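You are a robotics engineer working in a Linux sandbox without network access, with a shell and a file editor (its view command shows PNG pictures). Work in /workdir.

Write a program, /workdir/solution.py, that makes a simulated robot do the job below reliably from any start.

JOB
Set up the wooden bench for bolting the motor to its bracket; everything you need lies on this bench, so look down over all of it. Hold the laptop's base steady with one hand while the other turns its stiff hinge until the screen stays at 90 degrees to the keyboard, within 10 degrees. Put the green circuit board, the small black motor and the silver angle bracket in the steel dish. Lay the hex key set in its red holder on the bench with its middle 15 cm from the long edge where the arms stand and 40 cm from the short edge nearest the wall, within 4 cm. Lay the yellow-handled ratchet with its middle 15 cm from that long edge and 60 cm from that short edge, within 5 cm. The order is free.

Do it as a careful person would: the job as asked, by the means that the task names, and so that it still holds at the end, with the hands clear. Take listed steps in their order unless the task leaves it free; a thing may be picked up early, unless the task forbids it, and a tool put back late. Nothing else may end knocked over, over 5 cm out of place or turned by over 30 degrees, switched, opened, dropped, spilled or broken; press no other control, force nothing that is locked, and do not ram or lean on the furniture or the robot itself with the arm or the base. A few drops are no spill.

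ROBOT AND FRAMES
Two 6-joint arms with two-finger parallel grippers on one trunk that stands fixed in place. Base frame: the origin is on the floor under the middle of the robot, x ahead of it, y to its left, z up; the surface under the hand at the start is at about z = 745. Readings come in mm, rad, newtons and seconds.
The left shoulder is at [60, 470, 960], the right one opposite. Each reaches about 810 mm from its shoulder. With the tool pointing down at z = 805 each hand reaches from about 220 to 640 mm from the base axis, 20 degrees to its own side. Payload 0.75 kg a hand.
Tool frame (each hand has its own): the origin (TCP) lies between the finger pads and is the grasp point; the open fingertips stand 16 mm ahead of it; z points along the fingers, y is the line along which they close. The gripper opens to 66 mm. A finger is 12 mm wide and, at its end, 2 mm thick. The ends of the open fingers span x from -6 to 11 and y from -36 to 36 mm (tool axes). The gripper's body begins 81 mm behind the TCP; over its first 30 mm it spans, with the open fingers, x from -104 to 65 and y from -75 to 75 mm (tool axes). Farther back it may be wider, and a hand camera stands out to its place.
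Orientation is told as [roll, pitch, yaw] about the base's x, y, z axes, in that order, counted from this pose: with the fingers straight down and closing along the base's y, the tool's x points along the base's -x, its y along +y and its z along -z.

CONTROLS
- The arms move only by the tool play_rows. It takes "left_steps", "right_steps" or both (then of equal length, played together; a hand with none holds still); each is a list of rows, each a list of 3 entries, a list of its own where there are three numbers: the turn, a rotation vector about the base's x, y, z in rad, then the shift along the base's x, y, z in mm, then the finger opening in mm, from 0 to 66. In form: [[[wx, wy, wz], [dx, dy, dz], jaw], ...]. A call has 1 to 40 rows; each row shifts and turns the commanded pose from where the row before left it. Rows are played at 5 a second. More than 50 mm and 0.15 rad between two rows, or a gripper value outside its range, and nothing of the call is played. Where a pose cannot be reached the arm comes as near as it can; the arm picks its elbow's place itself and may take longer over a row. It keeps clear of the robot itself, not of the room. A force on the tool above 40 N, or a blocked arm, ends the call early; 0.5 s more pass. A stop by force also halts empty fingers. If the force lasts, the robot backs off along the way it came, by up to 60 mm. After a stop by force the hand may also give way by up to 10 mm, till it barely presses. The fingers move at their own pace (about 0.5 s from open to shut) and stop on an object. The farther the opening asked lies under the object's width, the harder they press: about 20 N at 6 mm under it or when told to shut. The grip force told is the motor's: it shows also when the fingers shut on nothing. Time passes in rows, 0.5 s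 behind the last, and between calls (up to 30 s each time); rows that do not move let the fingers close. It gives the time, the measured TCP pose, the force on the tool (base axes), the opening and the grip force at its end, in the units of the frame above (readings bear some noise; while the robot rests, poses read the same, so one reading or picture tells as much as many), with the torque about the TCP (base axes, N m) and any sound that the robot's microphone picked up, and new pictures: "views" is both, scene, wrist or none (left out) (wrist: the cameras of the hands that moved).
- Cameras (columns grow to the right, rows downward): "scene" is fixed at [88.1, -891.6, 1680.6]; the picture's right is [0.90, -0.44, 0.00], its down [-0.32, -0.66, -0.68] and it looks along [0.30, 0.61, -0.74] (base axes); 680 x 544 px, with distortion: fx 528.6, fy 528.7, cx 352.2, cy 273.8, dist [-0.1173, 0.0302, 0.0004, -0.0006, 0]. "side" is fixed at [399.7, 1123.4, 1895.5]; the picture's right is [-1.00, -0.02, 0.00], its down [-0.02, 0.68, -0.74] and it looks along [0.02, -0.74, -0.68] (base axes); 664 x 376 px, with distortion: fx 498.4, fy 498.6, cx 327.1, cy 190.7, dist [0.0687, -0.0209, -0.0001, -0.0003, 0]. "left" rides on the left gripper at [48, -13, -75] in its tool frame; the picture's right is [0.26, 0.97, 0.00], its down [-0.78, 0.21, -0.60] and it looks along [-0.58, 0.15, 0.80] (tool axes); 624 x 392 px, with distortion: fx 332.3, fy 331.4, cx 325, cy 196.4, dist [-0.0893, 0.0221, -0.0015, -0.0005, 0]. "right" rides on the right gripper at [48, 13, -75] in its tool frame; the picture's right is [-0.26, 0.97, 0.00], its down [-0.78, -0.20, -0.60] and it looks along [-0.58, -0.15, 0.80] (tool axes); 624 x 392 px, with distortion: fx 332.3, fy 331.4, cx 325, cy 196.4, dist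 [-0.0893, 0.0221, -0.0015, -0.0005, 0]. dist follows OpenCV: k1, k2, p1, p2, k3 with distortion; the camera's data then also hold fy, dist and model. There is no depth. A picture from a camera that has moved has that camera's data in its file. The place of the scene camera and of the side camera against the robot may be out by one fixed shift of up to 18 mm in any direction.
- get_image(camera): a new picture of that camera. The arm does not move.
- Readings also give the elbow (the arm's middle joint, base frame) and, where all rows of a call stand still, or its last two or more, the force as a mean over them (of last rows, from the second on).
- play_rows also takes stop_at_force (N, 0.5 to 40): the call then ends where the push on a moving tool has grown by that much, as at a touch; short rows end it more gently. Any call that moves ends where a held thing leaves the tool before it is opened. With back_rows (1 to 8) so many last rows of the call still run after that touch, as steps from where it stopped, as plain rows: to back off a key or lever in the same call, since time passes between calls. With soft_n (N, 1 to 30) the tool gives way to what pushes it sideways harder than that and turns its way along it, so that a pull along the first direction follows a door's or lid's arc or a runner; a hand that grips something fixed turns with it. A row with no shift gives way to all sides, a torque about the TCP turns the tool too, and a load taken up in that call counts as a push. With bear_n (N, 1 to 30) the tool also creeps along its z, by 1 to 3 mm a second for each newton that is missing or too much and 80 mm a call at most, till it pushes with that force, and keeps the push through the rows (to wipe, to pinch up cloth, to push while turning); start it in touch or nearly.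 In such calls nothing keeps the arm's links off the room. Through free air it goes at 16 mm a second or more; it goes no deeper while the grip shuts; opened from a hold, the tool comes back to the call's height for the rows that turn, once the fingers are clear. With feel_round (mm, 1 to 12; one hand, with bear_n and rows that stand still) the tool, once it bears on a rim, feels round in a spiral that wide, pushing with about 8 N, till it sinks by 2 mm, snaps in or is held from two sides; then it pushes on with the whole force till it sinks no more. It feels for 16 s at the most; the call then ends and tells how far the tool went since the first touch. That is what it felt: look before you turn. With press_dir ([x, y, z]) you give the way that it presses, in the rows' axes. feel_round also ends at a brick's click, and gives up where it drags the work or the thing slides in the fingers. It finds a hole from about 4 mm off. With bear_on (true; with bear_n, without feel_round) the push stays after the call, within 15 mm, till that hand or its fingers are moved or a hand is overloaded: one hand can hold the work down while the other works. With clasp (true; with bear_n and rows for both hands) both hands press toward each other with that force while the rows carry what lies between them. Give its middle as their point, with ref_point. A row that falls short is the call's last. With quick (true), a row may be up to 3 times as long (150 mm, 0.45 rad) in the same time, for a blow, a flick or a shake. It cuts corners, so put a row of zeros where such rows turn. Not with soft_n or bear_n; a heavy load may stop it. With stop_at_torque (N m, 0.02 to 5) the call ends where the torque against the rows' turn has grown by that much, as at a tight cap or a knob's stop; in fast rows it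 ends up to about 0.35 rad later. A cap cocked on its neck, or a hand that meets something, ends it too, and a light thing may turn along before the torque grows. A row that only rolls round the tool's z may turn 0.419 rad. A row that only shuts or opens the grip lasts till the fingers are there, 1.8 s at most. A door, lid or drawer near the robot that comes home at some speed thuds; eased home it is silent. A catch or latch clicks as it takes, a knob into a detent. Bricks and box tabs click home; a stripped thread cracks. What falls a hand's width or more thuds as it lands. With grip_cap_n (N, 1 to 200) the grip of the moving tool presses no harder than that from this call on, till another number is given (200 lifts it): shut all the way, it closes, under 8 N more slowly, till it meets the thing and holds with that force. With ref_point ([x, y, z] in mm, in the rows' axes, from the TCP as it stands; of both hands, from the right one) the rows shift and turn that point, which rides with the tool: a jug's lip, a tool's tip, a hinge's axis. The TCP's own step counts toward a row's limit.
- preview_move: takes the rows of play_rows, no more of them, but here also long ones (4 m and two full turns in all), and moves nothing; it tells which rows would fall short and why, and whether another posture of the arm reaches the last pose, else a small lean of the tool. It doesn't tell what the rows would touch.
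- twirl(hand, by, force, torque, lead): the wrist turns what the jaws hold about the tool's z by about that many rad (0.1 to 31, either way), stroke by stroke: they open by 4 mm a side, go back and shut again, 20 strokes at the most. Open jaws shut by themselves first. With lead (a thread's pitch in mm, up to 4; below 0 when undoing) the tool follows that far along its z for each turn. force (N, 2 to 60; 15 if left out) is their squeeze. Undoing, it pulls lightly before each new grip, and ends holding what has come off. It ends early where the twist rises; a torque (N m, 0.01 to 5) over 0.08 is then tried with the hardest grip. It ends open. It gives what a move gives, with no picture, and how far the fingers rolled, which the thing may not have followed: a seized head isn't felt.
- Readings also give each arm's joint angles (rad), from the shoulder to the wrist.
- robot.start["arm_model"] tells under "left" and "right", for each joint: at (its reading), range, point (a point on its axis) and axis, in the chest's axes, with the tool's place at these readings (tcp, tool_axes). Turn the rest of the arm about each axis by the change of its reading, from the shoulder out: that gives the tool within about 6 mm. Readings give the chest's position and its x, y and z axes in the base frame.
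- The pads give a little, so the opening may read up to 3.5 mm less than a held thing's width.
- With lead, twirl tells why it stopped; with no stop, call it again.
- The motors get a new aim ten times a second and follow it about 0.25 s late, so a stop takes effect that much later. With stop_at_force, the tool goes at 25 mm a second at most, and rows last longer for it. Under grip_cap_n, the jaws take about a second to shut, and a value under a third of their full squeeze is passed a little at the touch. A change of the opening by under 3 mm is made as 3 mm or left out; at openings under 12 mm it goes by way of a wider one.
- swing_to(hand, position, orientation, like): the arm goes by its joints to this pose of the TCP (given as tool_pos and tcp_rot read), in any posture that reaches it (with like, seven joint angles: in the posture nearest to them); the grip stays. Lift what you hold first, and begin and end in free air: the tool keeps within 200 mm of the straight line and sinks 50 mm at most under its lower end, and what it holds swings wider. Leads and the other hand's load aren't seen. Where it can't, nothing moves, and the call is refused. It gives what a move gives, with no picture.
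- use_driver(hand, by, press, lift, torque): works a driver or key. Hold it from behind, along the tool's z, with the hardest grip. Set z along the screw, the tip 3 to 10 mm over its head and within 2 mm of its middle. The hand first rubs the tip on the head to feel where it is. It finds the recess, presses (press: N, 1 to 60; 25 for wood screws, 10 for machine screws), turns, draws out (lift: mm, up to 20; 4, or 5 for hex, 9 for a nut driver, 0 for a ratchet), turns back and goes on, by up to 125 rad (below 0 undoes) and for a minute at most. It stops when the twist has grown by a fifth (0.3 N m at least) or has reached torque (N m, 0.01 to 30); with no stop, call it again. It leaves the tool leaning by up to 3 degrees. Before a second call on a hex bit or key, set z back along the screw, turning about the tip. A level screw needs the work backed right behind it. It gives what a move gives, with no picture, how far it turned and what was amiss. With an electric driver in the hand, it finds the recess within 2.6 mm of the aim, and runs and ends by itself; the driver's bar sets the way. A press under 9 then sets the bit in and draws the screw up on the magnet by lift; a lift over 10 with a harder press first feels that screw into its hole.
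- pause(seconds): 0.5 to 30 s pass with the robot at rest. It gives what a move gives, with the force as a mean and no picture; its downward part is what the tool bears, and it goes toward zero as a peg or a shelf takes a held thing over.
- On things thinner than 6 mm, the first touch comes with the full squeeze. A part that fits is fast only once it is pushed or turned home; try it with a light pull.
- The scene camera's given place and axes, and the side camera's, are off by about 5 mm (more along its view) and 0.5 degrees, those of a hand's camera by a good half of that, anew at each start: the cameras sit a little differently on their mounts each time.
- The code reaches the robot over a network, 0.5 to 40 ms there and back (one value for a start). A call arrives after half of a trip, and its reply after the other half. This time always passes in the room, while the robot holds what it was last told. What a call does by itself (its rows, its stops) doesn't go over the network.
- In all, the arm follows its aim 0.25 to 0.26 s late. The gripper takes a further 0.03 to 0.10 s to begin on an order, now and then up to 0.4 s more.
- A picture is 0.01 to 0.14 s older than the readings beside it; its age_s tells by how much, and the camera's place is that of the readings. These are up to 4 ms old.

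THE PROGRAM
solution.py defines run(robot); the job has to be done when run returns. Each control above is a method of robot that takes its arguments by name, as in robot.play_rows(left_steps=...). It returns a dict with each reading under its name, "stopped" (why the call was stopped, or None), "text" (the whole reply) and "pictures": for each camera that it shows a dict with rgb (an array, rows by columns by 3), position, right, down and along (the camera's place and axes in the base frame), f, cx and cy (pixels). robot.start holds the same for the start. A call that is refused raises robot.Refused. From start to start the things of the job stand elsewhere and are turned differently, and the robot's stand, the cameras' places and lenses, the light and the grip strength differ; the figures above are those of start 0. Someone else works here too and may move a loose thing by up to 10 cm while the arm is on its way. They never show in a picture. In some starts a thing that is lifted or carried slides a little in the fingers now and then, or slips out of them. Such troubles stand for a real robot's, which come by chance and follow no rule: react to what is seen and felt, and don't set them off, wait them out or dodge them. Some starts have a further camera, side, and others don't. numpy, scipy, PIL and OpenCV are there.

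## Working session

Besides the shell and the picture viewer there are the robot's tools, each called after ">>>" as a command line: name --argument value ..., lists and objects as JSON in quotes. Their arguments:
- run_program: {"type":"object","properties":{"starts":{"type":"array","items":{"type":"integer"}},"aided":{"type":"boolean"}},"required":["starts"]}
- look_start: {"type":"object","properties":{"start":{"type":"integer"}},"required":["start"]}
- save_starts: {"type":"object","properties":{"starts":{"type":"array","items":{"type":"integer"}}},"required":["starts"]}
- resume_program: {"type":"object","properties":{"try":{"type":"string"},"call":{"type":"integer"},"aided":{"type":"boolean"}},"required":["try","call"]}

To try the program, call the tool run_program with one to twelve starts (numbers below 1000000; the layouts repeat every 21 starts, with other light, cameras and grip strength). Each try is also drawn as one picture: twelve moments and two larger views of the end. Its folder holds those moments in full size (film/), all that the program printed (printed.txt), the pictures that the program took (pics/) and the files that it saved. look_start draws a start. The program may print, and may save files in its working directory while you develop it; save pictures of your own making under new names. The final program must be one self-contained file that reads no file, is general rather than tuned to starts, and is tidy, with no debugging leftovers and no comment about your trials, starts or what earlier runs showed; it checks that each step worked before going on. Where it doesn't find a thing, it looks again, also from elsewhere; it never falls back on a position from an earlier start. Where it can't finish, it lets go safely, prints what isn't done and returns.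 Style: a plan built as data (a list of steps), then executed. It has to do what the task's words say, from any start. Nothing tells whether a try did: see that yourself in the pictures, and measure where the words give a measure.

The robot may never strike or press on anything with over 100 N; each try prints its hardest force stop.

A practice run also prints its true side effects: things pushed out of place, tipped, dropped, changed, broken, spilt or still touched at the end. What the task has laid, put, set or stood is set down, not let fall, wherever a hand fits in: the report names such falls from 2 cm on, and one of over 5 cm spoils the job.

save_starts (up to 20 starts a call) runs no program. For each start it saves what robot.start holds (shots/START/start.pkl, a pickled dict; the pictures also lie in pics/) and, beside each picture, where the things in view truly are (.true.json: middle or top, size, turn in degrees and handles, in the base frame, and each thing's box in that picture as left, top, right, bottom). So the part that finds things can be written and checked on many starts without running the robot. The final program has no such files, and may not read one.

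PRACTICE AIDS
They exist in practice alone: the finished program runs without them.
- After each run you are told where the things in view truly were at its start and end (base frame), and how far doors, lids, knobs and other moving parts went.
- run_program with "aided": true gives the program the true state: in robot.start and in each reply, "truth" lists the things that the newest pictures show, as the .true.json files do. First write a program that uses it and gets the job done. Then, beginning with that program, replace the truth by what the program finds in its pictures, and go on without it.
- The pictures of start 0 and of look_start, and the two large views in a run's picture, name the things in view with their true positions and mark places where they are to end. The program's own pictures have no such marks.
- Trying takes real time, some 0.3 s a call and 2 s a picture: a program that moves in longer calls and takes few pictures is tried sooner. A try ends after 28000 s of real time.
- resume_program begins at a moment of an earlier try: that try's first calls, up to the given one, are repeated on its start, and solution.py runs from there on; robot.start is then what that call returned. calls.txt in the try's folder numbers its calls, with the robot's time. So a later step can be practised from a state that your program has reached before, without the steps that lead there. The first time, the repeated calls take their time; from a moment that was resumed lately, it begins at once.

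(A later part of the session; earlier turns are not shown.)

```bash
cd /workdir; cat solution.py; wc -l src/*.py; ls runs | tail -5; cat dev/diag.py
```

```text
import sys; sys.path.insert(0,'/workdir/dev')
import diag
def run(robot): diag.run(robot,2)
  113 src/a_base.py
  144 src/b_shapes.py
  305 src/c_view.py
  267 src/d_arm.py
   96 src/e_lid.py
  114 src/f_moves.py
  203 src/g_world.py
  160 src/h_skills.py
   30 src/i_plan.py
 1432 total
013_start3
013_start66
013_start79
013_start93
014_start4
"""Dev wrapper: runs main with diagnostics against the truth (the program itself never sees it)."""
from tr import *
import main, time, functools, truth as _t
KEY={sh.name:k for k,sh in SH.items()}
S=dict(T={},raw={},t0=time.time(),rd={}); LOG=[]
class Spy:
    def __init__(s,r): s.r=r; s.Refused=r.Refused; s.start=r.start; s.eat(r.start); s.n=0
    def eat(s,d):
        if d.get('truth'):
            for t in d['truth']: S['raw'][t['name']]=t
            S['T'].update(tothings(_t.poses(S['raw'])))
        if 'time' in d: S['rd']=d
    def __getattr__(s,n):
        def f(**k):
            d=getattr(s.r,n)(**k); s.eat(d); s.n+=1
            if d.get('stopped'): P('   STOP',str(d['stopped'])[:150])
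            if 'sound' in d.get('text',''): P('   SOUND',[l for l in d['text'].split('\n') if 'sound' in l])
            return d
        return f
def P(*a): print(f"[{S['spy'].n if 'spy' in S else 0} {S['rd'].get('time',0):.0f}s]",*a,flush=True)
def err(t):
    k=KEY.get(t.shape.name)
    if k not in S['T']: return f'{k and k[:3]}:?'
    d=t.pose-S['T'][k].pose; a=np.degrees(wrap(d[3],rad(t.shape.period))) if k!='dish' else 0
    return f"{k[:3]}:{d[0]:.0f},{d[1]:.0f},{a:.0f}°"+(f",lid{np.degrees(t.pose[4]):.0f}/{np.degrees(S['T'][k].pose[4]):.0f}" if k=='laptop' else '')+('!!' if length(d[:2])>20 or abs(a)>20 else '')
def raw(shape):
    t=S['raw'].get(_t.NAMES[KEY[shape.name]]); return t and (t['centre'],t['yaw'],t['tilt'],t['foot_top_z'])
def flt(h): return f"fault {np.degrees(h.fault[:3])} {h.fault[3:]}"
def wrapm(o,n,after,before=None):
    f=getattr(o,n)
    @functools.wraps(f)
    def g(*a,**k):
        if before: before(*a,**k)
        r=f(*a,**k); after(r,*a,**k); return r
    setattr(o,n,g)
def keep(r,w,*a):
    for v in (r if isinstance(r,list) else [r]):
        LOG.append(dict(pic=v.picture,pivot=v.pivot,plane=v.plane,pose=v.pose.copy(),blind=v.blind,n=S['spy'].n,things={n:(t.shape.name,t.pose.copy()) for n,t in w.things.items()},truth={k:t.pose.copy() for k,t in S['T'].items()},view=v))
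W=main.Workplace
def install(verbose):
    wrapm(W,'hand_view',keep); wrapm(W,'fixed_views',keep)
    wrapm(W,'find_furniture',lambda r,w,v:P('furniture',err(w[BENCH]),err(w[LAPTOP])))
    wrapm(W,'find_loose',lambda r,w,v,sh:P('loose',len(v),*[err(w[s]) if s in w else s.name+':none' for s in sh]))
    wrapm(W,'measure',lambda r,w,s:P(' measure',err(w[s])))
    wrapm(main,'recognise',lambda r,v,e,re,k:S.update(fit=r[0],sharp=sharpness([v],[r[1]],k+[r[1]])))
    wrapm(W,'inspect',lambda r,w,h,s:verbose and P('  inspect',h.side[0],err(w[s]),f"fit {S['fit']:.2f}/{S['sharp']:.2f}",flt(h)))
    wrapm(W,'calibrate',lambda r,w,h,*a:verbose and P('  calibrate',h.side[0],f'{sharpness([r],w.known(),w.known()):.2f}',flt(h)))
    wrapm(main,'plan_move',lambda m,*a:P('move',a[1].shape.name,m.hand.side,'final' if m.final else 'relay',f'lean {np.degrees(np.arccos(-m.grasp.rot[2,2])):.0f} roll {np.degrees(m.grasp.rot[2,1]):.0f}',m.place[:3],round(np.degrees(m.place[3]))))
    wrapm(main,'take',lambda r,w,s,h,g:P(' took',f'w {h.width:.1f} off',r.pos-g.pos))
    wrapm(main,'put',lambda r,w,s,h,g,p:P(' put',raw(s)))
    if verbose>1:
        wrapm(Hand,'line',lambda r,h,pos,*a,**k:P('    line',h.side[0],'miss',h.pose[0]-pos,'F',h.reading('force')))
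        wrapm(Hand,'grip',lambda r,h,j:P('    grip',j,h.width,h.pose[0]))
def run(robot,verbose=1):
    S['spy']=Spy(robot)
    if robot.start.get('truth'):
        for k,t in true(which(robot)).items(): S['T'].setdefault(k,t)
    install(verbose)
    try: main.run(S['spy'])
    finally:
        P('end; cpu',round(time.process_time()),'wall',round(time.time()-S['t0']))
        for l in LOG: l['after']=l.pop('view').pose.copy()
        pickle.dump(LOG,open('log.pkl','wb'))
```

```bash
cd /workdir; cat src/a_base.py src/b_shapes.py
```

```text
"""Sets up the bench: laptop screen upright, parts in the dish, tools at their places.

Lengths are in mm and angles in rad, in the robot's base frame. Things are found by
fitting simple shapes to the pictures; every move is checked against those shapes.
"""
from collections import namedtuple
from contextlib import suppress
from functools import cached_property
from itertools import permutations, product
from operator import itemgetter

import cv2
import numpy as np
from scipy.sparse.csgraph import dijkstra
from scipy.spatial import ConvexHull
from scipy.spatial.transform import Rotation

BENCH_Z = 745.0
UP = np.array([0.0, 0.0, 1.0])
TOOL_DOWN = np.diag([-1.0, 1.0, -1.0])
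rad = np.radians


class Trouble(Exception):
    """A step did not work; it may be tried again."""


class Stopped(Trouble):
    """A move was ended early."""


# ------------------------------------------------------------------ geometry

def turn(vector):
    """Rotation matrices of rotation vectors, in any array shape."""
    vector = np.asarray(vector, float)
    return Rotation.from_rotvec(vector.reshape(-1, 3)).as_matrix().reshape(vector.shape + (3,))


def about(axis, angle):
    """Rotation matrices about the x (0), y (1) or z (2) axis."""
    angle = np.asarray(angle, float)
    i, j = (axis + 1) % 3, (axis + 2) % 3
    out = np.zeros(angle.shape + (3, 3))
    out[..., axis, axis] = 1
    out[..., i, i] = out[..., j, j] = np.cos(angle)
    out[..., j, i] = np.sin(angle)
    out[..., i, j] = -out[..., j, i]
    return out


def inverse(rot):
    return np.swapaxes(rot, -1, -2)


def rotate(rot, vector):
    return (rot @ np.asarray(vector, float)[..., None])[..., 0]


def turn_between(rot_from, rot_to):
    return Rotation.from_matrix(rot_to @ inverse(rot_from)).as_rotvec()


def length(vector):
    return np.linalg.norm(vector, axis=-1)


def heading(vector):
    return np.arctan2(vector[..., 1], vector[..., 0])


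def wrap(angle, period=2 * np.pi):
    return (angle + period / 2) % period - period / 2


def grid(*axes):
    """All combinations of the values, one combination to a row."""
    return np.array(list(product(*axes)), float).reshape(-1, len(axes))


def best_first(merit, count):
    order = np.argsort(-merit)[:count]
    return order[np.isfinite(merit[order])]


def leaning(lean, toward, spin):
    """Tool axes that point down, lean toward a heading and are spun about the fingers."""
    return about(2, toward) @ about(1, -np.asarray(lean)) @ about(2, spin) @ TOOL_DOWN


# An obstacle: a box whose faces are moved out, and whose edges are rounded, by `pad`.
Solid = namedtuple("Solid", "middle axes half pad")


def solid(low, high, origin=np.zeros(3), axes=np.eye(3), pad=0.0):
    low, high = np.array(low, float), np.array(high, float)
    return Solid(origin + axes @ (low + high) / 2, axes, (high - low) / 2, pad)


def distance(points, solids, far=120.0):
    """Distance of each point from the nearest solid, below zero inside one and at most `far`."""
    flat = np.ascontiguousarray(points.reshape(-1, 3).T, np.float32)
    nearest = np.full(flat.shape[1], far, np.float32)
    for middle, axes, half, pad in solids:
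        near = np.arange(flat.shape[1])
        for k, extent in sorted(enumerate(np.abs(axes) @ half + pad + far), reverse=True):
            near = near[np.abs(flat[k, near] - middle[k]) < extent]
        out = np.abs(axes.T @ (flat[:, near] - middle[:, None])) - half[:, None]
        gap = np.minimum(out.max(0), 0) + np.sqrt((out.clip(0) ** 2).sum(0)) - pad
        nearest[near] = np.minimum(nearest[near], gap)
    return nearest.reshape(points.shape[:-1])


# ------------------------------------------------------------------ the shapes of things

WOOD, DARK, METAL, GLOSSY, GREEN, RED, YELLOW, BLUE, WHITE, MIXED, BARE, FLOOR = range(12)
LAPTOP_HALF, DECK = np.array([178.5, 125.0]), 19.0
HINGE = np.array([0.0, -119.0, 23.0])
LID_LENGTH, LID_HALF_THICK = 240.0, 3.5
BENCH_HALF = np.array([325.0, 525.0])
HEAT_SINK_TOP, BRACKET_BALANCE = 17.6, np.array([0.0, 6.7, 0.0])
DISH_FLOOR, DISH_RIM = (51.0, 4.0), (70.5, 42.5)        # radius and height
X, Y, LIFT, YAW, LID = range(5)                         # the entries of a thing's pose


class Part:
    """A convex piece of a thing and the colour that it shows."""

    def __init__(self, colour, corners, on_lid=False):
        self.colour, self.corners, self.on_lid = colour, corners, on_lid
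        hull = ConvexHull(corners)
        self.planes = np.unique(hull.equations.round(4), axis=0)
        pairs = [(np.delete(hull.simplices[face], k), (face, other))
                 for face, others in enumerate(hull.neighbors) for k, other in enumerate(others)
                 if face < other and hull.equations[face, :3] @ hull.equations[other, :3] < 0.9999]
        self.edges = corners[np.array([ends for ends, _ in pairs])]
        self.edge_planes = hull.equations[np.array([faces for _, faces in pairs])]

    def edge_points(self, spacing, chosen=slice(None)):
        """Points spread along the edges, and each one's direction."""
        start, end = np.moveaxis(self.edges[chosen], 1, 0)
        counts = (length(end - start) / spacing).astype(int) + 1
        edge = np.repeat(np.arange(len(counts)), counts)
        share = (np.arange(len(edge)) - (np.cumsum(counts) - counts)[edge] + 0.5) / counts[edge]
        along = (end - start)[edge]
        return start[edge] + share[:, None] * along, along / length(along)[:, None]

    def edges_seen(self, eye):
        """Which edges are outlines or sharp creases for an eye at this place."""
        facing = self.edge_planes[..., :3] @ eye + self.edge_planes[..., 3] > 0
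        sharp = (self.edge_planes[:, 0, :3] * self.edge_planes[:, 1, :3]).sum(1) < 0.6
        return facing.any(1) & (sharp | ~facing.all(1))

    def met(self, points, eye, grown):
        """At what share of the way from the eye to each point the part is met, if at all."""
        normals = np.float32(self.planes[:, :3])
        outside = np.float32(normals @ eye + self.planes[:, 3] - grown)[:, None]
        closing = normals @ np.float32(eye - points).T + np.float32(1e-6)
        share = outside / closing
        enters = np.where(closing > 0, share, 0).max(0)
        return np.where(enters < np.where(closing < 0, share, 9).min(0), enters, np.inf)


def block(colour, xs, ys, zs, on_lid=False):
    return Part(colour, grid(xs, ys, zs), on_lid)


def rod(colour, middle, *sections, axis=2, sides=12):
    """A round piece along an axis, from its sections (radius, place along the axis)."""
    rings = [about(2, np.arange(sides) * 2 * np.pi / sides) @ [radius, 0, place]
             for radius, place in sections]
    return Part(colour, np.roll(np.vstack(rings), axis + 1, 1) + middle)


# Where a thing is taken: the point between the pads, the heading of the closing line, the width
# there, and the height of the fingertips over the thing's foot.
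Grip = namedtuple("Grip", "point closing width tips")
# A shape looks the same again after a turn by `period` degrees.
Shape = namedtuple("Shape", "name parts grips period", defaults=([], 360))

BENCH = Shape("bench", [block(WOOD, (-325, 325), (-525, 525), (-30, 0))])
PLATFORM = Shape("platform", [block(DARK, (-241.3, 176.5), (-603.3, 603.3), (28, 91))])
LAPTOP = Shape("laptop", [
    block(DARK, (-178.5, 178.5), (-125, 125), (0, DECK)),
    block(WHITE, (125, 176), (53, 116), (DECK, DECK + 0.5)),
    block(DARK, (-178.5, 178.5), (-4, LID_LENGTH), (-LID_HALF_THICK, LID_HALF_THICK), True),
    block(BLUE, (-168, 168), (25, 228), (-LID_HALF_THICK - 0.5, -LID_HALF_THICK), True)])
DISH = Shape("dish", [rod(METAL, 0, (50, 0), DISH_RIM, sides=36)], period=10)
BOARD = Shape("circuit board", [
    block(GREEN, (-35, 35), (-25, 25), (0, 1.6)),
    block(DARK, (-18, 12), (-15, 15), (1.6, HEAT_SINK_TOP)),
    block(GREEN, (21, 31), (-22, 22), (1.6, 12)),
    rod(MIXED, (-27, 12, 0), (4, 1.6), (4, 13), sides=8)], [Grip((-2, 0, 12), 90, 30, 5.5)])
MOTOR = Shape("motor", [
    block(DARK, (-17.5, 17.5), (-17.5, 17.5), (0, 36.6)),
    block(GLOSSY, (-17.5, 17.5), (-17.5, 17.5), (36.6, 37)),
    rod(MIXED, 0, (2.5, 37), (2.5, 58), sides=6)],
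    [Grip((0, 0, 24), 0, 35, 12), Grip((0, 0, 24), 90, 35, 12)], 90)
BRACKET = Shape("angle bracket", [
    block(METAL, (-25, 25), (-20, 17.5), (0, 3)),
    block(METAL, (-25, 25), (17.5, 20), (0, 30))], [Grip((0, 18.7, 23), 90, 2.5, 14)])
HEX_KEYS = Shape("hex key set", [
    block(RED, (-52, 52), (12, 18), (0, 27)),
    block(RED, (-52, 52), (-18, -12), (0, 27)),
    block(MIXED, (-44, 44), (-12, 12), (4, 24))], [Grip((0, 0, 16), 90, 36, 6)], 180)
RATCHET = Shape("ratchet", [
    rod(YELLOW, (0, 0, 13), (8, -99), (12.5, -92), (13, -80), axis=0),
    rod(GLOSSY, (0, 0, 13), (13, -80), (13.5, -50), (11, -19), axis=0),
    rod(YELLOW, (0, 0, 13), (11, -19), (11.5, -4), (9, 5), axis=0),
    rod(MIXED, (0, 0, 13), (7, 5), (7, 67), axis=0),
    rod(MIXED, (82, 0, 0), (16.5, 2), (16.5, 20))], [Grip((-8, 0, 13), 90, 26, 4)])


def frame(pose):
    """Origin and axes of a thing that stands at this pose, or at each of these poses."""
    return pose[..., :3] + BENCH_Z * UP, about(2, pose[..., YAW])


def lid_frame(laptop, angle):
    """Origin and axes of the lid: x along the hinge, y up the lid, z out of its back."""
    origin, axes = frame(laptop)
    return origin + axes @ HINGE, axes @ about(0, angle)


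class Thing:
    """A shape at a pose."""

    def __init__(self, shape, pose=(0, 0, 0, 0, 0)):
        self.shape, self.pose = shape, np.array(pose, float)

    def frame_of(self, part, pose=None):
        pose = self.pose if pose is None else pose
        return lid_frame(pose, pose[LID]) if part.on_lid else frame(pose)

    def points(self, spacing):
        """Points along all edges, in the thing's own axes."""
        return np.vstack([part.edge_points(spacing)[0] for part in self.shape.parts])

    def met(self, points, eye, grown=0.0):
        """Shares of the way from the eye to the points (columns) at which each part is met."""
        frames = [self.frame_of(part) for part in self.shape.parts]
        return np.array([part.met((points - origin) @ axes, (eye - origin) @ axes, grown)
                         for part, (origin, axes) in zip(self.shape.parts, frames)])

    def solids(self):
        if self.shape is DISH:
            return self.dish_solids()
        return [solid(part.corners.min(0), part.corners.max(0), *self.frame_of(part))
                for part in self.shape.parts]

    def dish_solids(self):
        origin, _ = frame(self.pose)
        wall = np.subtract(DISH_RIM, DISH_FLOOR)
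        return [solid((0, -15, -2), (length(wall), 15, 0), origin + about(2, angle) @ np.insert(DISH_FLOOR, 1, 0),
                      about(2, angle) @ about(1, -heading(wall))) for angle in np.arange(16) * np.pi / 8]
```

```bash
cd /workdir; cat src/c_view.py
```

```text
# ------------------------------------------------------------------ fitting shapes to pictures

PLAIN_WOOD = np.array([5.05, 0.19, -0.4])       # the bench's lightness and hues in white light
MODEL_ERROR = 1.2                               # mm by which the shapes differ from the things
BALL = np.array([way / length(way) for way in grid(*[(-1, 0, 1)] * 3) if way.any()])
GLARE = 5.4                                     # from this lightness on, its hues are washed out


def blur(image, sigma):
    return cv2.GaussianBlur(np.float32(image), (0, 0), sigma)


def above_mean(image, weights, sigma):
    """How far each pixel lies above the weighted mean of its surroundings."""
    sums, total = (cv2.blur(cv2.blur(np.float32(one), (5 * sigma // 2,) * 2), (5 * sigma // 2,) * 2)
                   for one in (image * weights, weights))
    return image - sums / (total + 1e-3)


class View:
    """A picture and its camera. `pose` turns and shifts the camera from where it was told to be."""

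    def __init__(self, picture, pivot=None, plane=np.eye(3), pose=np.zeros(6)):
        self.picture = picture
        self.position = np.array(picture["position"], float)
        self.axes = np.array([picture["right"], picture["down"], picture["along"]], float).T
        self.pivot = self.position if pivot is None else pivot
        self.plane, self.pose = plane, np.array(pose, float)
        self.blind = np.zeros(picture["rgb"].shape[:2], np.uint8)     # where the robot shows

    def camera(self, pose=None):
        pose = self.pose if pose is None else pose
        twist = turn(self.plane @ pose[:3])
        return self.pivot + twist @ (self.position - self.pivot) + self.plane @ pose[3:], twist @ self.axes

    def project(self, points, pose=None):
        """Pixels of points; those behind or far beside the camera land outside the picture."""
        eye, axes = self.camera(pose)
        local = (points - eye) @ axes
        flat = local[..., :2] / np.maximum(local[..., 2:], 0.3 * length(local)[..., None])
        x, y = flat[..., 0], flat[..., 1]
        square = np.minimum(x * x + y * y, 1.6)
        k1, k2, p1, p2, k3 = self.picture["dist"]
        gain = 1 + square * (k1 + square * (k2 + square * k3))
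        return np.stack([
            self.picture["cx"] + self.picture["f"] * (x * gain + 2 * p1 * x * y + p2 * (square + 2 * x * x)),
            self.picture["cy"] + self.picture["fy"] * (y * gain + 2 * p2 * x * y + p1 * (square + 2 * y * y))], -1)

    @staticmethod
    def sample(image, pixels, outside=0):
        pixels = np.float32(pixels).reshape(len(pixels), -1, 2)
        return cv2.remap(image, pixels, None, cv2.INTER_LINEAR, borderValue=(outside,) * 4)

    def shows(self, pixels):
        return self.sample(self.blind, pixels, 1).reshape(pixels.shape[:-1]) == 0

    def cover(self, middles, radii, joined=False):
        """Marks the pixels that these balls take up, or the hull of them all, as blind."""
        eye, axes = self.camera()
        ahead = (middles - eye) @ axes[:, 2] > radii + 12
        skins = self.project(middles[ahead, None] + (radii[ahead, None, None] + 2) * BALL)
        for skin in [skins.reshape(-1, 2)] if joined and ahead.any() else skins:
            cv2.fillConvexPoly(self.blind, cv2.convexHull(np.int32(skin)), 1)

    @cached_property
    def tones(self):
        return blur(np.sqrt(np.float32(self.picture["rgb"])), 0.8)

    @cached_property
    def evidence(self):
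        """For each colour, how much each pixel speaks for it (1) or against it (-1)."""
        def ramp(value, low, high):
            return ((value - low) / (high - low)).clip(0, 1)

        rgb = blur(self.picture["rgb"], 0.7)
        r, g, b = np.log(rgb + 10).transpose(2, 0, 1)
        hues = np.dstack([(r + g + b) / 3, r - g, b - (r + g) / 2])
        pixels = self.project(grid(np.arange(230, 760, 12), np.arange(-480, 480, 12), [BENCH_Z]))
        top = self.sample(hues, pixels)[self.shows(pixels), 0]
        top = top[(top[:, 2] < -0.17) | (top[:, 0] > GLARE)]
        wood = PLAIN_WOOD
        if len(top) > 10:
            top = top[top[:, 0] >= np.percentile(top[:, 0], 90) - 0.8]
            wood = np.median(top[top[:, 2] <= np.percentile(top[:, 2], 75)], 0)
            if wood[0] > GLARE:
                wood = np.r_[wood[0] + 0.1, PLAIN_WOOD[1:]]
        light, redder, bluer = np.float32(hues - wood).transpose(2, 0, 1)
        lit = ramp(light, -0.9, -0.5) * (1 - self.blind)
        glare = ramp(rgb[..., 0], 243, 252) * ramp(-above_mean(rgb[..., 2], lit, 60), -60, -35)
        pale = (bluer - redder) / 0.59          # 0 on wood, 1 on anything grey
        green = ramp(-redder - 0.3 * bluer.clip(0), 0.16, 0.4)
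        red = ramp(redder, 0.15, 0.35)
        yellow = ramp(-bluer - 1.6 * redder, 0.1, 0.22) * (1 - green)
        grey = np.maximum(ramp(pale, 0.35, 0.7) * (1 - glare), ramp(-light, 0.9, 1.4))
        foreign = np.max([grey, green, red, yellow * (1 - glare)], 0)
        grey = grey * (1 - green) * (1 - red)
        grain = cv2.erode(blur(np.abs(blur(r - b, 1.2) - blur(r - b, 5)), 4), np.ones((13, 13)))
        woody = lit * ((ramp(grain, 0.005, 0.014) - 0.5) * ramp(-rgb[..., 2], -250, -235)
                       + (above_mean(r - b, lit, 18) / 0.06).clip(-1.5, 1.5))
        dark, metal = 2 * grey * ramp(-light, 0.1, 0.6) - 1, 2 * grey - 1 + glare
        return np.array([
            woody, dark, metal, np.maximum(dark, 0.7 * metal),
            green + foreign - 1, red + foreign - 1, np.maximum(yellow + foreign - 1, -0.3),
            ramp(bluer, 0.5, 0.7) + foreign - 1, 2 * ramp(light, -0.3, 0.1) * np.maximum(grey, glare) - 1,
            1.3 * foreign - 0.3, -0.6 * foreign, -woody], np.float32)


class Outline:
    """The edges of one thing that one view should show, and where the picture has them."""

    def __init__(self, view, thing, things):
        self.view, self.thing = view, thing
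        eye, _ = view.camera()
        pieces = []
        for part in thing.shape.parts:
            origin, axes = thing.frame_of(part)
            spacing = max(5 * length(eye - origin) / view.picture["f"], np.ptp(part.corners) / 45)
            points, along = part.edge_points(spacing, part.edges_seen((eye - origin) @ axes))
            pieces.append(np.c_[points, along, np.full(len(points), part.on_lid)])
        self.marks = np.vstack(pieces)
        self.marks = self.marks[view.shows(view.project(self.world(thing.pose)))] if len(self.marks) else self.marks
        points = self.world(thing.pose)
        free = np.all([other.met(points, eye, -0.3).min(0) > 1 for other in things], 0)
        self.marks = self.marks[free]
        self.pixels = view.project(points[free])
        blurred = 1 + (MODEL_ERROR * view.picture["f"] / length(points[free] - eye)) ** 2
        self.weights = 1 / blurred / max(1, free.sum() / 12)     # neighbouring marks err alike
        along = view.project(self.world(thing.pose, 0.5)) - self.pixels
        self.across = along[:, ::-1] * [1, -1] / (length(along)[:, None] + 1e-9)

    def world(self, pose, ahead=0.0):
        local = self.marks[:, :3] + ahead * self.marks[:, 3:6]
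        (origin, axes), (hinge, lid) = frame(pose), lid_frame(pose, pose[LID])
        return np.where(self.marks[:, 6:] > 0, hinge + local @ lid.T, origin + local @ axes.T)

    def slopes(self, item):
        """How the marks' pixels move with each entry (first axis) of a view's or thing's pose."""
        poses = {self.view: self.view.pose, self.thing: self.thing.pose}
        if item not in poses:
            return np.zeros((len(item.pose),) + self.pixels.shape)
        nudged = [{**poses, item: pose} for pose in item.pose + 1e-4 * np.eye(len(item.pose))]
        return 1e4 * (np.array([self.view.project(self.world(one[self.thing]), one[self.view])
                                for one in nudged]) - self.pixels)

    def match(self, reach):
        """How far across each mark the strongest near edge lies, and how clear that edge is."""
        steps = np.arange(-reach - 1, reach + 1.1, 0.5)
        pixels = self.pixels[:, None] + steps[:, None] * self.across[:, None]
        tones, shown = self.view.sample(self.view.tones, pixels), self.view.shows(pixels)
        rise = length(tones[:, 4:] - tones[:, :-4]) * (shown[:, 4:] & shown[:, :-4])
        peak = rise[:, 1:-1] * (rise[:, 1:-1] >= np.maximum(rise[:, 2:], rise[:, :-2]))
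        best = (np.sqrt(peak) * np.exp(-0.7 * (steps[3:-3] / reach) ** 2)).argmax(1)
        rows = np.arange(len(best))
        before, top, after = (rise[rows, best + k] for k in range(3))
        between = (0.25 * (before - after) / np.minimum(before - 2 * top + after, -1e-3)).clip(-0.25, 0.25)
        return steps[best + 3] + between, ((peak[rows, best] - 0.5) / 1.5).clip(0, 1)

    def hits(self):
        """For each mark, how surely the picture has an edge just there."""
        misses, trust = self.match(3)
        return trust * (np.abs(misses) < 1.5)


def outlines(views, things, among):
    every = [Outline(view, thing, among) for view in views for thing in things]
    return [outline for outline in every if len(outline.marks)]


def adjust(views, things, among, loose, reaches):
    """Moves the views and things in `loose`, each entry by about its spread, till the edges fit."""
    spreads = np.hstack(list(loose.values()))
    gone = np.zeros(len(spreads))
    for reach in reaches:
        seen = outlines(views, things, among)
        if not seen:
            return
        misses, trust = np.hstack([outline.match(reach) for outline in seen])
        slopes = spreads * np.vstack([np.hstack([(outline.slopes(item) * outline.across).sum(2).T for item in loose])
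                                      for outline in seen])
        weights = trust = trust * np.hstack([outline.weights for outline in seen])
        for _ in range(5):
            step = np.linalg.solve(slopes.T * weights @ slopes + np.eye(len(spreads)),
                                   slopes.T * weights @ misses - gone)
            weights = trust / (1 + ((misses - slopes @ step) / (reach / 4)) ** 2)
        gone += step
        changes = step * spreads
        for item in loose:
            change, changes = np.split(changes, [len(item.pose)])
            item.pose += change


def align(views, things, among, item, limits, count=17):
    """Changes the pose of a view or thing, within limits, to where the most edges meet."""
    shares = grid(*[np.linspace(-1, 1, count) if limit else [0] for limit in limits])
    strength = np.full(len(shares), 1e-3)
    for outline in outlines(views, things, among):
        view = outline.view
        pixels = outline.pixels + np.tensordot(shares * limits, outline.slopes(item), 1)
        one, other = (np.float32(pixels + side * outline.across) for side in (2.5, -2.5))
        soft = blur(view.tones, 1.5)
        rise = length(view.sample(soft, one) - view.sample(soft, other))
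        strength += (rise.clip(max=4) * (view.shows(one) & view.shows(other))).sum(1)
    item.pose += limits * shares[(strength * (1 - 0.1 * length(shares) ** 2)).argmax()]


def plan_points(low, counts, step):
    x, y = np.meshgrid(*(low[k] + step * np.arange(counts[k]) for k in (0, 1)), indexing="ij")
    return np.dstack([x, y, np.full(x.shape, BENCH_Z)])


def scores(view, trials, known, step, shifts):
    """How well trial things (first axis), moved by up to `shifts` steps, suit the colours."""
    eye, _ = view.camera()
    shape, middle = trials[0].shape, trials[0].pose[:2]
    corners = np.vstack([origin + part.corners @ axes.T for trial in trials for part in shape.parts
                         for origin, axes in [trial.frame_of(part)]])
    flat = (eye + (corners - eye) * (eye[2] - BENCH_Z) / (eye[2] - corners[:, 2:]).clip(60))[:, :2]
    flat = flat.clip(middle - 650, middle + 650)
    low = flat.min(0) - 5 * step
    counts = (np.ptp(flat, axis=0) / step).astype(int) + 11
    points = plan_points(low, counts, step).reshape(-1, 3)
    window = plan_points(low - shifts * step, counts + 2 * shifts, step)
    pixels = view.project(window)
    shown = view.shows(pixels)
    for other in known:
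        covered = np.isfinite(other.met(window[shown], eye, 2.5).min(0))
        shown[shown] = (covered | (shape is LAPTOP)) if other.shape is BENCH else ~covered
    around = FLOOR if shape is BENCH else BARE
    colours = np.array([part.colour for part in shape.parts])
    maps = {colour: view.sample(view.evidence[colour], pixels) * shown for colour in {*colours, around}}
    fits, areas = [], []
    for trial in trials:
        met = trial.met(points, eye)
        body = np.isfinite(met.min(0)).reshape(counts)
        painted = np.where(body, colours[met.argmin(0)].reshape(counts), -1)
        painted[(cv2.dilate(np.uint8(body), np.ones((7, 7))) > 0) & ~body] = around
        areas.append(body.sum() + 1)
        fits.append(sum(cv2.matchTemplate(image, np.float32(painted == colour), cv2.TM_CCORR)
                        for colour, image in maps.items()))
    return np.array(fits) / np.mean(areas)


def search(views, shape, poses, known, step, reach, count=1):
    """The things (with their fit) that suit the colours best, within reach of these poses."""
    trials = [Thing(shape, pose) for pose in poses]
    shifts = (np.broadcast_to(reach, 2) / step).astype(int)
    fits, found = sum(scores(view, trials, known, step, shifts) for view in views), []
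    for _ in range(count):
        k, i, j = np.unravel_index(fits.argmax(), fits.shape)
        found.append((fits[k, i, j], Thing(shape, poses[k] + np.r_[step * ([i, j] - shifts), 0, 0, 0])))
        apart = int(40 / step)
        fits[:, max(i - apart, 0):i + apart, max(j - apart, 0):j + apart] = -9
    return found


def varied(pose, yaws, lids=(0,)):
    return pose + grid([0], [0], [0], rad(yaws), rad(lids))


def leeway(shape, mm):
    """Spreads for the pose of a thing that stands on the bench, known to about so many mm."""
    return mm * np.array([1, 1, 0, 0.01 * (shape is not DISH), 0.015 * (shape is LAPTOP)])


# The size of a cell, and the turns and lid angles that a first search tries.
SEARCHES = {BENCH.name: (12, range(-60, 61, 4), [0]),
            LAPTOP.name: (11, range(0, 360, 10), [60, 95, 130]),
            DISH.name: (5, [0], [0]),
            RATCHET.name: (4, range(0, 360, 10), [0])}


def locate(views, shape, middle, reach, known):
    """The best match (fit, thing) for a shape within reach of a place (x, y, lift)."""
    step, yaws, lids = SEARCHES.get(shape.name, (3.5, range(0, shape.period, 15), [0]))
    rough = search(views, shape, varied(np.r_[middle, 0, 0], yaws, lids), known, step, reach, 3)
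    turns = np.linspace(-0.8, 0.8, 7) * np.ptp(yaws[:2]) if len(yaws) > 1 else [0]
    tilts = np.arange(-15, 16, 7.5) if shape is LAPTOP else [0]
    return max((search(views, shape, varied(thing.pose, turns, tilts), known, 0.55 * step, 5 * step)[0]
                for fit, thing in rough if fit >= min(rough[0][0], 0.6 * rough[0][0])), key=itemgetter(0))


def sharpness(views, things, among):
    """The share of these things' edges that the pictures bear out."""
    return np.hstack([np.zeros(5)] + [outline.hits() for outline in outlines(views, things, among)]).mean()


def recognise(view, expected, reach, known):
    """The best match (fit, thing) in a close picture; its edges tell which way round it lies."""
    shape, (eye, _) = expected.shape, view.camera()
    matches = [locate([view], shape, expected.pose[:3], reach, known)]
    flips = range(0, shape.period, 90 if shape is BRACKET else 180)[1:]
    for pose in [*varied(matches[0][1].pose, flips), expected.pose]:
        matches += search([view], shape, varied(pose, [0] if shape is DISH else range(-18, 19, 6)), known, 2, 20)
    merits = []
    for fit, thing in matches:
        adjust([view], [thing], known + [thing], {thing: leeway(shape, 8) + 5 * np.eye(5)[LIFT]}, (9, 6, 4, 3))
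        merits.append(fit + 0.7 * sharpness([view], [thing], known + [thing])
                      + 0.25 * (length(thing.pose[:2] - expected.pose[:2]) < 30))
        ray = frame(thing.pose)[0] - eye
        thing.pose[:3] += ray * (expected.pose[LIFT] - thing.pose[LIFT]) / ray[2]
        thing.pose[LIFT] = expected.pose[LIFT]
        thing.pose[YAW] = expected.pose[YAW] + wrap(thing.pose[YAW] - expected.pose[YAW], rad(shape.period))
    return matches[np.argmax(merits)]
```

```bash
cd /workdir; cat src/d_arm.py
```

```text
# ------------------------------------------------------------------ the arms

UPPER_ARM, FOREARM, WRIST_TO_TCP, FINGERTIP = 305.9, 300.0, 199.8, 16.0
UPPER_ARM_BEND = 0.1974
STRETCH = 596.0                 # farthest that the wrist is sent from the shoulder
JOINT_LOW = np.array([-2.0, -1.7, 0.1, -2.6, 0.22, -2.95])    # the wrist stays bent one way
JOINT_HIGH = np.array([2.0, 1.19, 3.0, 2.6, 2.14, 2.95])
JOINT_SWEEP = np.array([500.0, 500.0, 400.0, 150.0, 200.0, 90.0])     # mm of travel per rad
JOINT_PLAY = np.array([3, 16, 10, 3, 6, 3]) / 1000     # a moving joint trails its aim by this
PARKED = np.array([1.62, -0.55, 2.05, 0.0, 1.64, 0.0])     # over the platform, out of the cameras' way
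OPEN, SHUT = 66.0, 0.0
NO_LOAD = np.zeros((0, 4))

# One finger as balls (x, outward, z, radius), from its sections (z, x from, x to, thickness).
FINGER = np.array([(x, thick / 2, z, thick / 2)
                   for z, x0, x1, thick in ((14, -3, 9, 4), (7, -6, 10, 6), (0, -10, 12, 8),
                                            (-10, -14, 14, 12), (-20, -18, 17, 16),
                                            (-33, -24, 22, 21), (-47, -30, 26, 25),
                                            (-62, -24, 24, 25))
                   for x in np.linspace(x0 + thick / 2, x1 - thick / 2, 3)]
                  + [(x, 28, -66, 15) for x in (-8, 0, 8)])
FINGER_BALLS = 2 * len(FINGER)
# Rail, housing, wrist and camera mounts as balls (x, y, z, radius), with a safety margin.
PALM = np.array([(0, y, -84, 26) for y in np.linspace(-58, 58, 6)]
                + [(0, 0, -110, 36), (0, 0, -140, 38), (0, 0, -170, 40), (0, 0, -200, 44),
                   (-80, -14, -108, 33), (-80, 14, -108, 33), (-45, 0, -118, 22),
                   (54, -12, -83, 22), (54, 12, -83, 22), (30, 0, -86, 16)], float)


class Arm:
    """Kinematics of one arm. Poses are true ones; `fault` is how the readings differ from them."""

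    def __init__(self, side):
        self.side = side
        self.sign = 1 if side == "right" else -1
        self.shoulder = np.array([60.0, -470.0 * self.sign, 960.0])
        self.fault = np.zeros(6)        # turn and shift of the tool, in the axes of the arm's plane
        self.load = NO_LOAD             # balls of the held thing, in tool axes

    def plane(self, pos):
        return about(2, heading(pos - self.shoulder))

    def to_true(self, pos, rot):
        plane = self.plane(pos)
        return pos + plane @ self.fault[3:], turn(plane @ self.fault[:3]) @ rot

    def to_read(self, pos, rot):
        plane = self.plane(pos - self.plane(pos) @ self.fault[3:])
        return pos - plane @ self.fault[3:], turn(-plane @ self.fault[:3]) @ rot

    def forward(self, joints):
        """Read pose of the tool, and the elbow, at these joint angles."""
        waist, lift, bend, roll, pitch, spin = np.moveaxis(joints, -1, 0)
        base = about(2, self.sign * waist)
        elbow = self.shoulder + UPPER_ARM * (base @ about(1, lift + UPPER_ARM_BEND))[..., 2]
        forearm = base @ about(1, lift + bend)
        rot = forearm @ about(2, self.sign * roll) @ about(1, pitch) @ about(2, self.sign * spin)
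        return elbow + FOREARM * forearm[..., 2] + WRIST_TO_TCP * rot[..., 2], rot, elbow

    def solve(self, pos, rot):
        """Joint angles for true poses, and the room left to the limits in mm (below 0: too far)."""
        pos, rot = self.to_read(pos, rot)
        wrist = pos - WRIST_TO_TCP * rot[..., 2] - self.shoulder
        out, high, far = length(wrist[..., :2]), wrist[..., 2], length(wrist)
        cosine = (UPPER_ARM ** 2 + far ** 2 - FOREARM ** 2) / (2 * UPPER_ARM * far)
        upper = np.arctan2(out, high) - np.arccos(cosine.clip(-1, 1))
        fore = np.arctan2(out - UPPER_ARM * np.sin(upper), high - UPPER_ARM * np.cos(upper))
        rest = inverse(about(2, heading(wrist)) @ about(1, fore)) @ rot
        joints = np.stack([self.sign * heading(wrist), upper - UPPER_ARM_BEND,
                           fore - upper + UPPER_ARM_BEND, self.sign * heading(rest[..., 2]),
                           np.arccos(rest[..., 2, 2].clip(-1, 1)),
                           self.sign * np.arctan2(rest[..., 2, 1], -rest[..., 2, 0])], -1)
        slack = np.minimum(joints - JOINT_LOW, JOINT_HIGH - joints).min(-1)
        return joints, np.minimum(150 * slack, STRETCH - far)

    def tool_balls(self, jaw):
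        fingers = [(FINGER + [0, jaw / 2, 0, 0]) * [1, side, 1, 1] for side in (1, -1)]
        return np.vstack(fingers + [self.load, PALM])

    def balls(self, joints, jaw):
        """Middles and radii of balls that cover fingers, load, hand and arm, in that order."""
        pos, rot, elbow = self.forward(joints)
        pos, rot = self.to_true(pos, rot)
        tool = self.tool_balls(jaw)
        wrist = pos - WRIST_TO_TCP * rot[..., 2]
        links = ([wrist + (elbow - wrist) * t for t in np.linspace(0.12, 1, 8)]
                 + [elbow + (self.shoulder - elbow) * t for t in (0.2, 0.4, 0.6)])
        middles = np.concatenate([pos[..., None, :] + tool[:, :3] @ inverse(rot),
                                  np.stack(links, -2)], -2)
        return middles, np.r_[tool[:, 3], 42, 42, 40, 36, 36, 40, 48, 52, 60, 52, 46]

    def gaps(self, joints, jaw, solids):
        middles, radii = self.balls(joints, jaw)
        return distance(middles, solids) - radii

    def clearance(self, joints, jaw, solids):
        return self.gaps(joints, jaw, solids).min(-1)

    def as_solids(self, joints, jaw):
        middles, radii = self.balls(joints, jaw)
        keep = np.r_[np.arange(1, FINGER_BALLS, 3), np.arange(FINGER_BALLS, len(radii))]
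        return [Solid(middles[i], np.eye(3), np.zeros(3), radii[i] + 12) for i in keep]

    def route(self, start, goal, jaw, solids, margin=22.0):
        """Corner points of a short path through joint space that keeps clear of the solids."""
        def between(a, b):
            return np.linspace(a, b, 2 + int(np.abs(b - a) @ JOINT_SWEEP / 18))

        def room(joints):
            """Clearance beyond the margin, which shrinks toward ends that lie in tight places."""
            away = np.abs(joints[:, None] - ends) @ JOINT_SWEEP
            wanted = np.minimum(margin, (at_ends - 1.5 + 0.08 * away).min(1))
            return self.clearance(joints, jaw, solids) - wanted

        ends = np.array([start, goal])
        at_ends = self.clearance(ends, jaw, solids)
        if room(between(start, goal)).min() > 0:
            return list(ends)
        rng = np.random.default_rng(0)
        for count, spread in ((60, 1.0), (160, 1.8)):
            nodes = start + (goal - start) * rng.uniform(-0.3, 1.3, (count, 1)).clip(0, 1)
            change = spread * rng.normal([0, -0.22, 0, 0, 0, 0], [.2, .22, .3, .1, .1, .1], (count, 6))
            change[:, 4] -= change[:, 1] + change[:, 2]
            nodes = (nodes + change).clip(JOINT_LOW, JOINT_HIGH)
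            nodes = np.vstack([ends, nodes[room(nodes) > 0]])
            cost = 60 + length((nodes[:, None] - nodes) * JOINT_SWEEP)
            clear = set()
            for _ in range(4 * count):
                total, before = dijkstra(cost, indices=0, return_predecessors=True)
                if np.isinf(total[1]):
                    break
                path = [1]
                while path[0] != 0:
                    path.insert(0, before[path[0]])
                for a, b in zip(path, path[1:]):
                    if (a, b) not in clear and room(between(nodes[a], nodes[b])).min() <= 0:
                        cost[a, b] = cost[b, a] = 0
                        break
                    clear.add((a, b))
                else:
                    return list(nodes[path])
        raise Trouble(f"no clear way for the {self.side} hand")


class Hand(Arm):
    """An arm of the robot itself: moves it and keeps its newest readings."""

    def __init__(self, robot, side, readings):
        super().__init__(side)
        self.robot = robot
        self.readings = readings        # shared by both hands
        self.jaw = OPEN
        self.lag = np.zeros(6)          # how far each joint's aim lies from its reading

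    def reading(self, name):
        return np.array(self.readings[f"{self.side}_{name}"], float)

    @property
    def joints(self):
        return np.delete(self.reading("joint angles"), 2)

    @property
    def read_pose(self):
        rot = Rotation.from_euler("xyz", self.reading("tcp_rot")).as_matrix() @ TOOL_DOWN
        return self.reading("tool_pos"), rot

    @property
    def pose(self):
        return self.to_true(*self.read_pose)

    @property
    def width(self):
        return float(self.reading("grip_width"))

    def play(self, rows, **options):
        """Plays rows of (turn, shift); returns why they were stopped, or None."""
        rows = [[np.asarray(w, float).tolist(), np.asarray(d, float).tolist(), float(self.jaw)]
                for w, d in rows]
        for first in range(0, len(rows), 40):
            try:
                reply = self.robot.play_rows(**{f"{self.side}_steps": rows[first:first + 40]},
                                             **options)
            except self.robot.Refused as refusal:
                raise Trouble(f"the {self.side} hand's move was refused: {refusal}")
            self.readings.update(reply)
            if reply["stopped"]:
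                return reply["stopped"]
        return None

    def rest(self, rows=1, **options):
        return self.play([(np.zeros(3), np.zeros(3))] * rows, **options)

    def grip(self, jaw):
        self.jaw = jaw
        self.rest(3)

    def trace(self, corners, pace, pressing=False, **options):
        """Moves through these joint angles, `pace` mm a row, aiming ahead of each joint's play."""
        path = [self.joints]
        for corner in corners:
            count = 2 + int(np.abs(corner - path[-1]) @ JOINT_SWEEP / 6)
            path.extend(np.linspace(path[-1], corner, count)[1:])
        lags = [self.lag]
        for step in np.diff(path, axis=0):
            most = np.maximum(JOINT_PLAY, lags[-1] * np.sign(step))
            ahead = np.minimum(lags[-1] * np.sign(step) + 10 * np.abs(step), most)
            lags.append(np.where(step == 0, lags[-1], ahead * np.sign(step)))
        aims = np.add(path, lags)
        pos, rot, _ = self.forward(aims)
        rows = np.r_[0, np.cumsum(np.maximum(length(np.diff(pos, axis=0)) / pace,
                                             length(turn_between(rot[:-1], rot[1:])) / 0.13) + 1e-6)]
        marks = np.linspace(0, rows[-1], int(rows[-1]) + 2)
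        marks = np.r_[0, marks[1] / 3, marks[1:-1], marks[-1] - marks[1] / 3, marks[-1], marks[-1]]
        pos, rot, _ = self.forward(np.transpose([np.interp(marks, rows, aim) for aim in aims.T]))
        stopped = self.play(zip(turn_between(rot[:-1], rot[1:]), np.diff(pos, axis=0)), **options)
        self.lag = np.zeros(6) if stopped else aims[-1] - self.joints
        if not pressing:
            self.lag = self.lag.clip(-JOINT_PLAY, JOINT_PLAY)
        if stopped:
            raise Stopped(f"the {self.side} hand was stopped: {stopped}")

    def line(self, pos, rot=None, pace=14.0, **options):
        """Moves straight to a true pose."""
        here, axes = self.pose
        twist = np.zeros(3) if rot is None else turn_between(axes, rot)
        share = np.linspace(0, 1, 2 + int(length(pos - here) / 15 + length(twist) / 0.1))[1:, None]
        joints, slack = self.solve(here + share * (pos - here), turn(share * twist) @ axes)
        if slack[-1] < -15:
            raise Trouble(f"the {self.side} hand does not reach {np.round(pos)}")
        self.trace(joints, pace, **options)

    def settle(self, pos, rot, within=2.0, moves=4):
        """Takes up what the soft joints leave of a move."""
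        for _ in range(moves):
            if length(self.pose[0] - pos) < within:
                return
            self.line(pos, rot)

    def approach(self, pos, rot, offsets, pace=10.0):
        """Closes in by stages, each of which takes up the last one's miss without turning back."""
        for offset in offsets:
            self.line(pos + offset, rot, pace)

    def lower(self, pos, rot):
        """Lowers the load to this pose, and on till something bears it."""
        for depth in (5, 11, 17):
            self.line(pos - depth * UP, rot, 7, pressing=True)
            if self.pose[0][2] > pos[2] - depth + 4:
                return

    def travel(self, joints, solids):
        """Goes to these joint angles by a clear way; with a load, or after a stop, more slowly."""
        def attempt(pace):
            self.trace(self.route(self.joints, joints, max(self.jaw, self.width), solids)[1:], pace)

        try:
            attempt(26.0 if len(self.load) else 42.0)
        except Stopped:
            attempt(14.0)

    def go(self, pos, rot, solids):
        joints, slack = self.solve(pos, rot)
        if slack < -6:
            raise Trouble(f"the {self.side} hand does not reach {np.round(pos)}")
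        self.travel(joints, solids)
```

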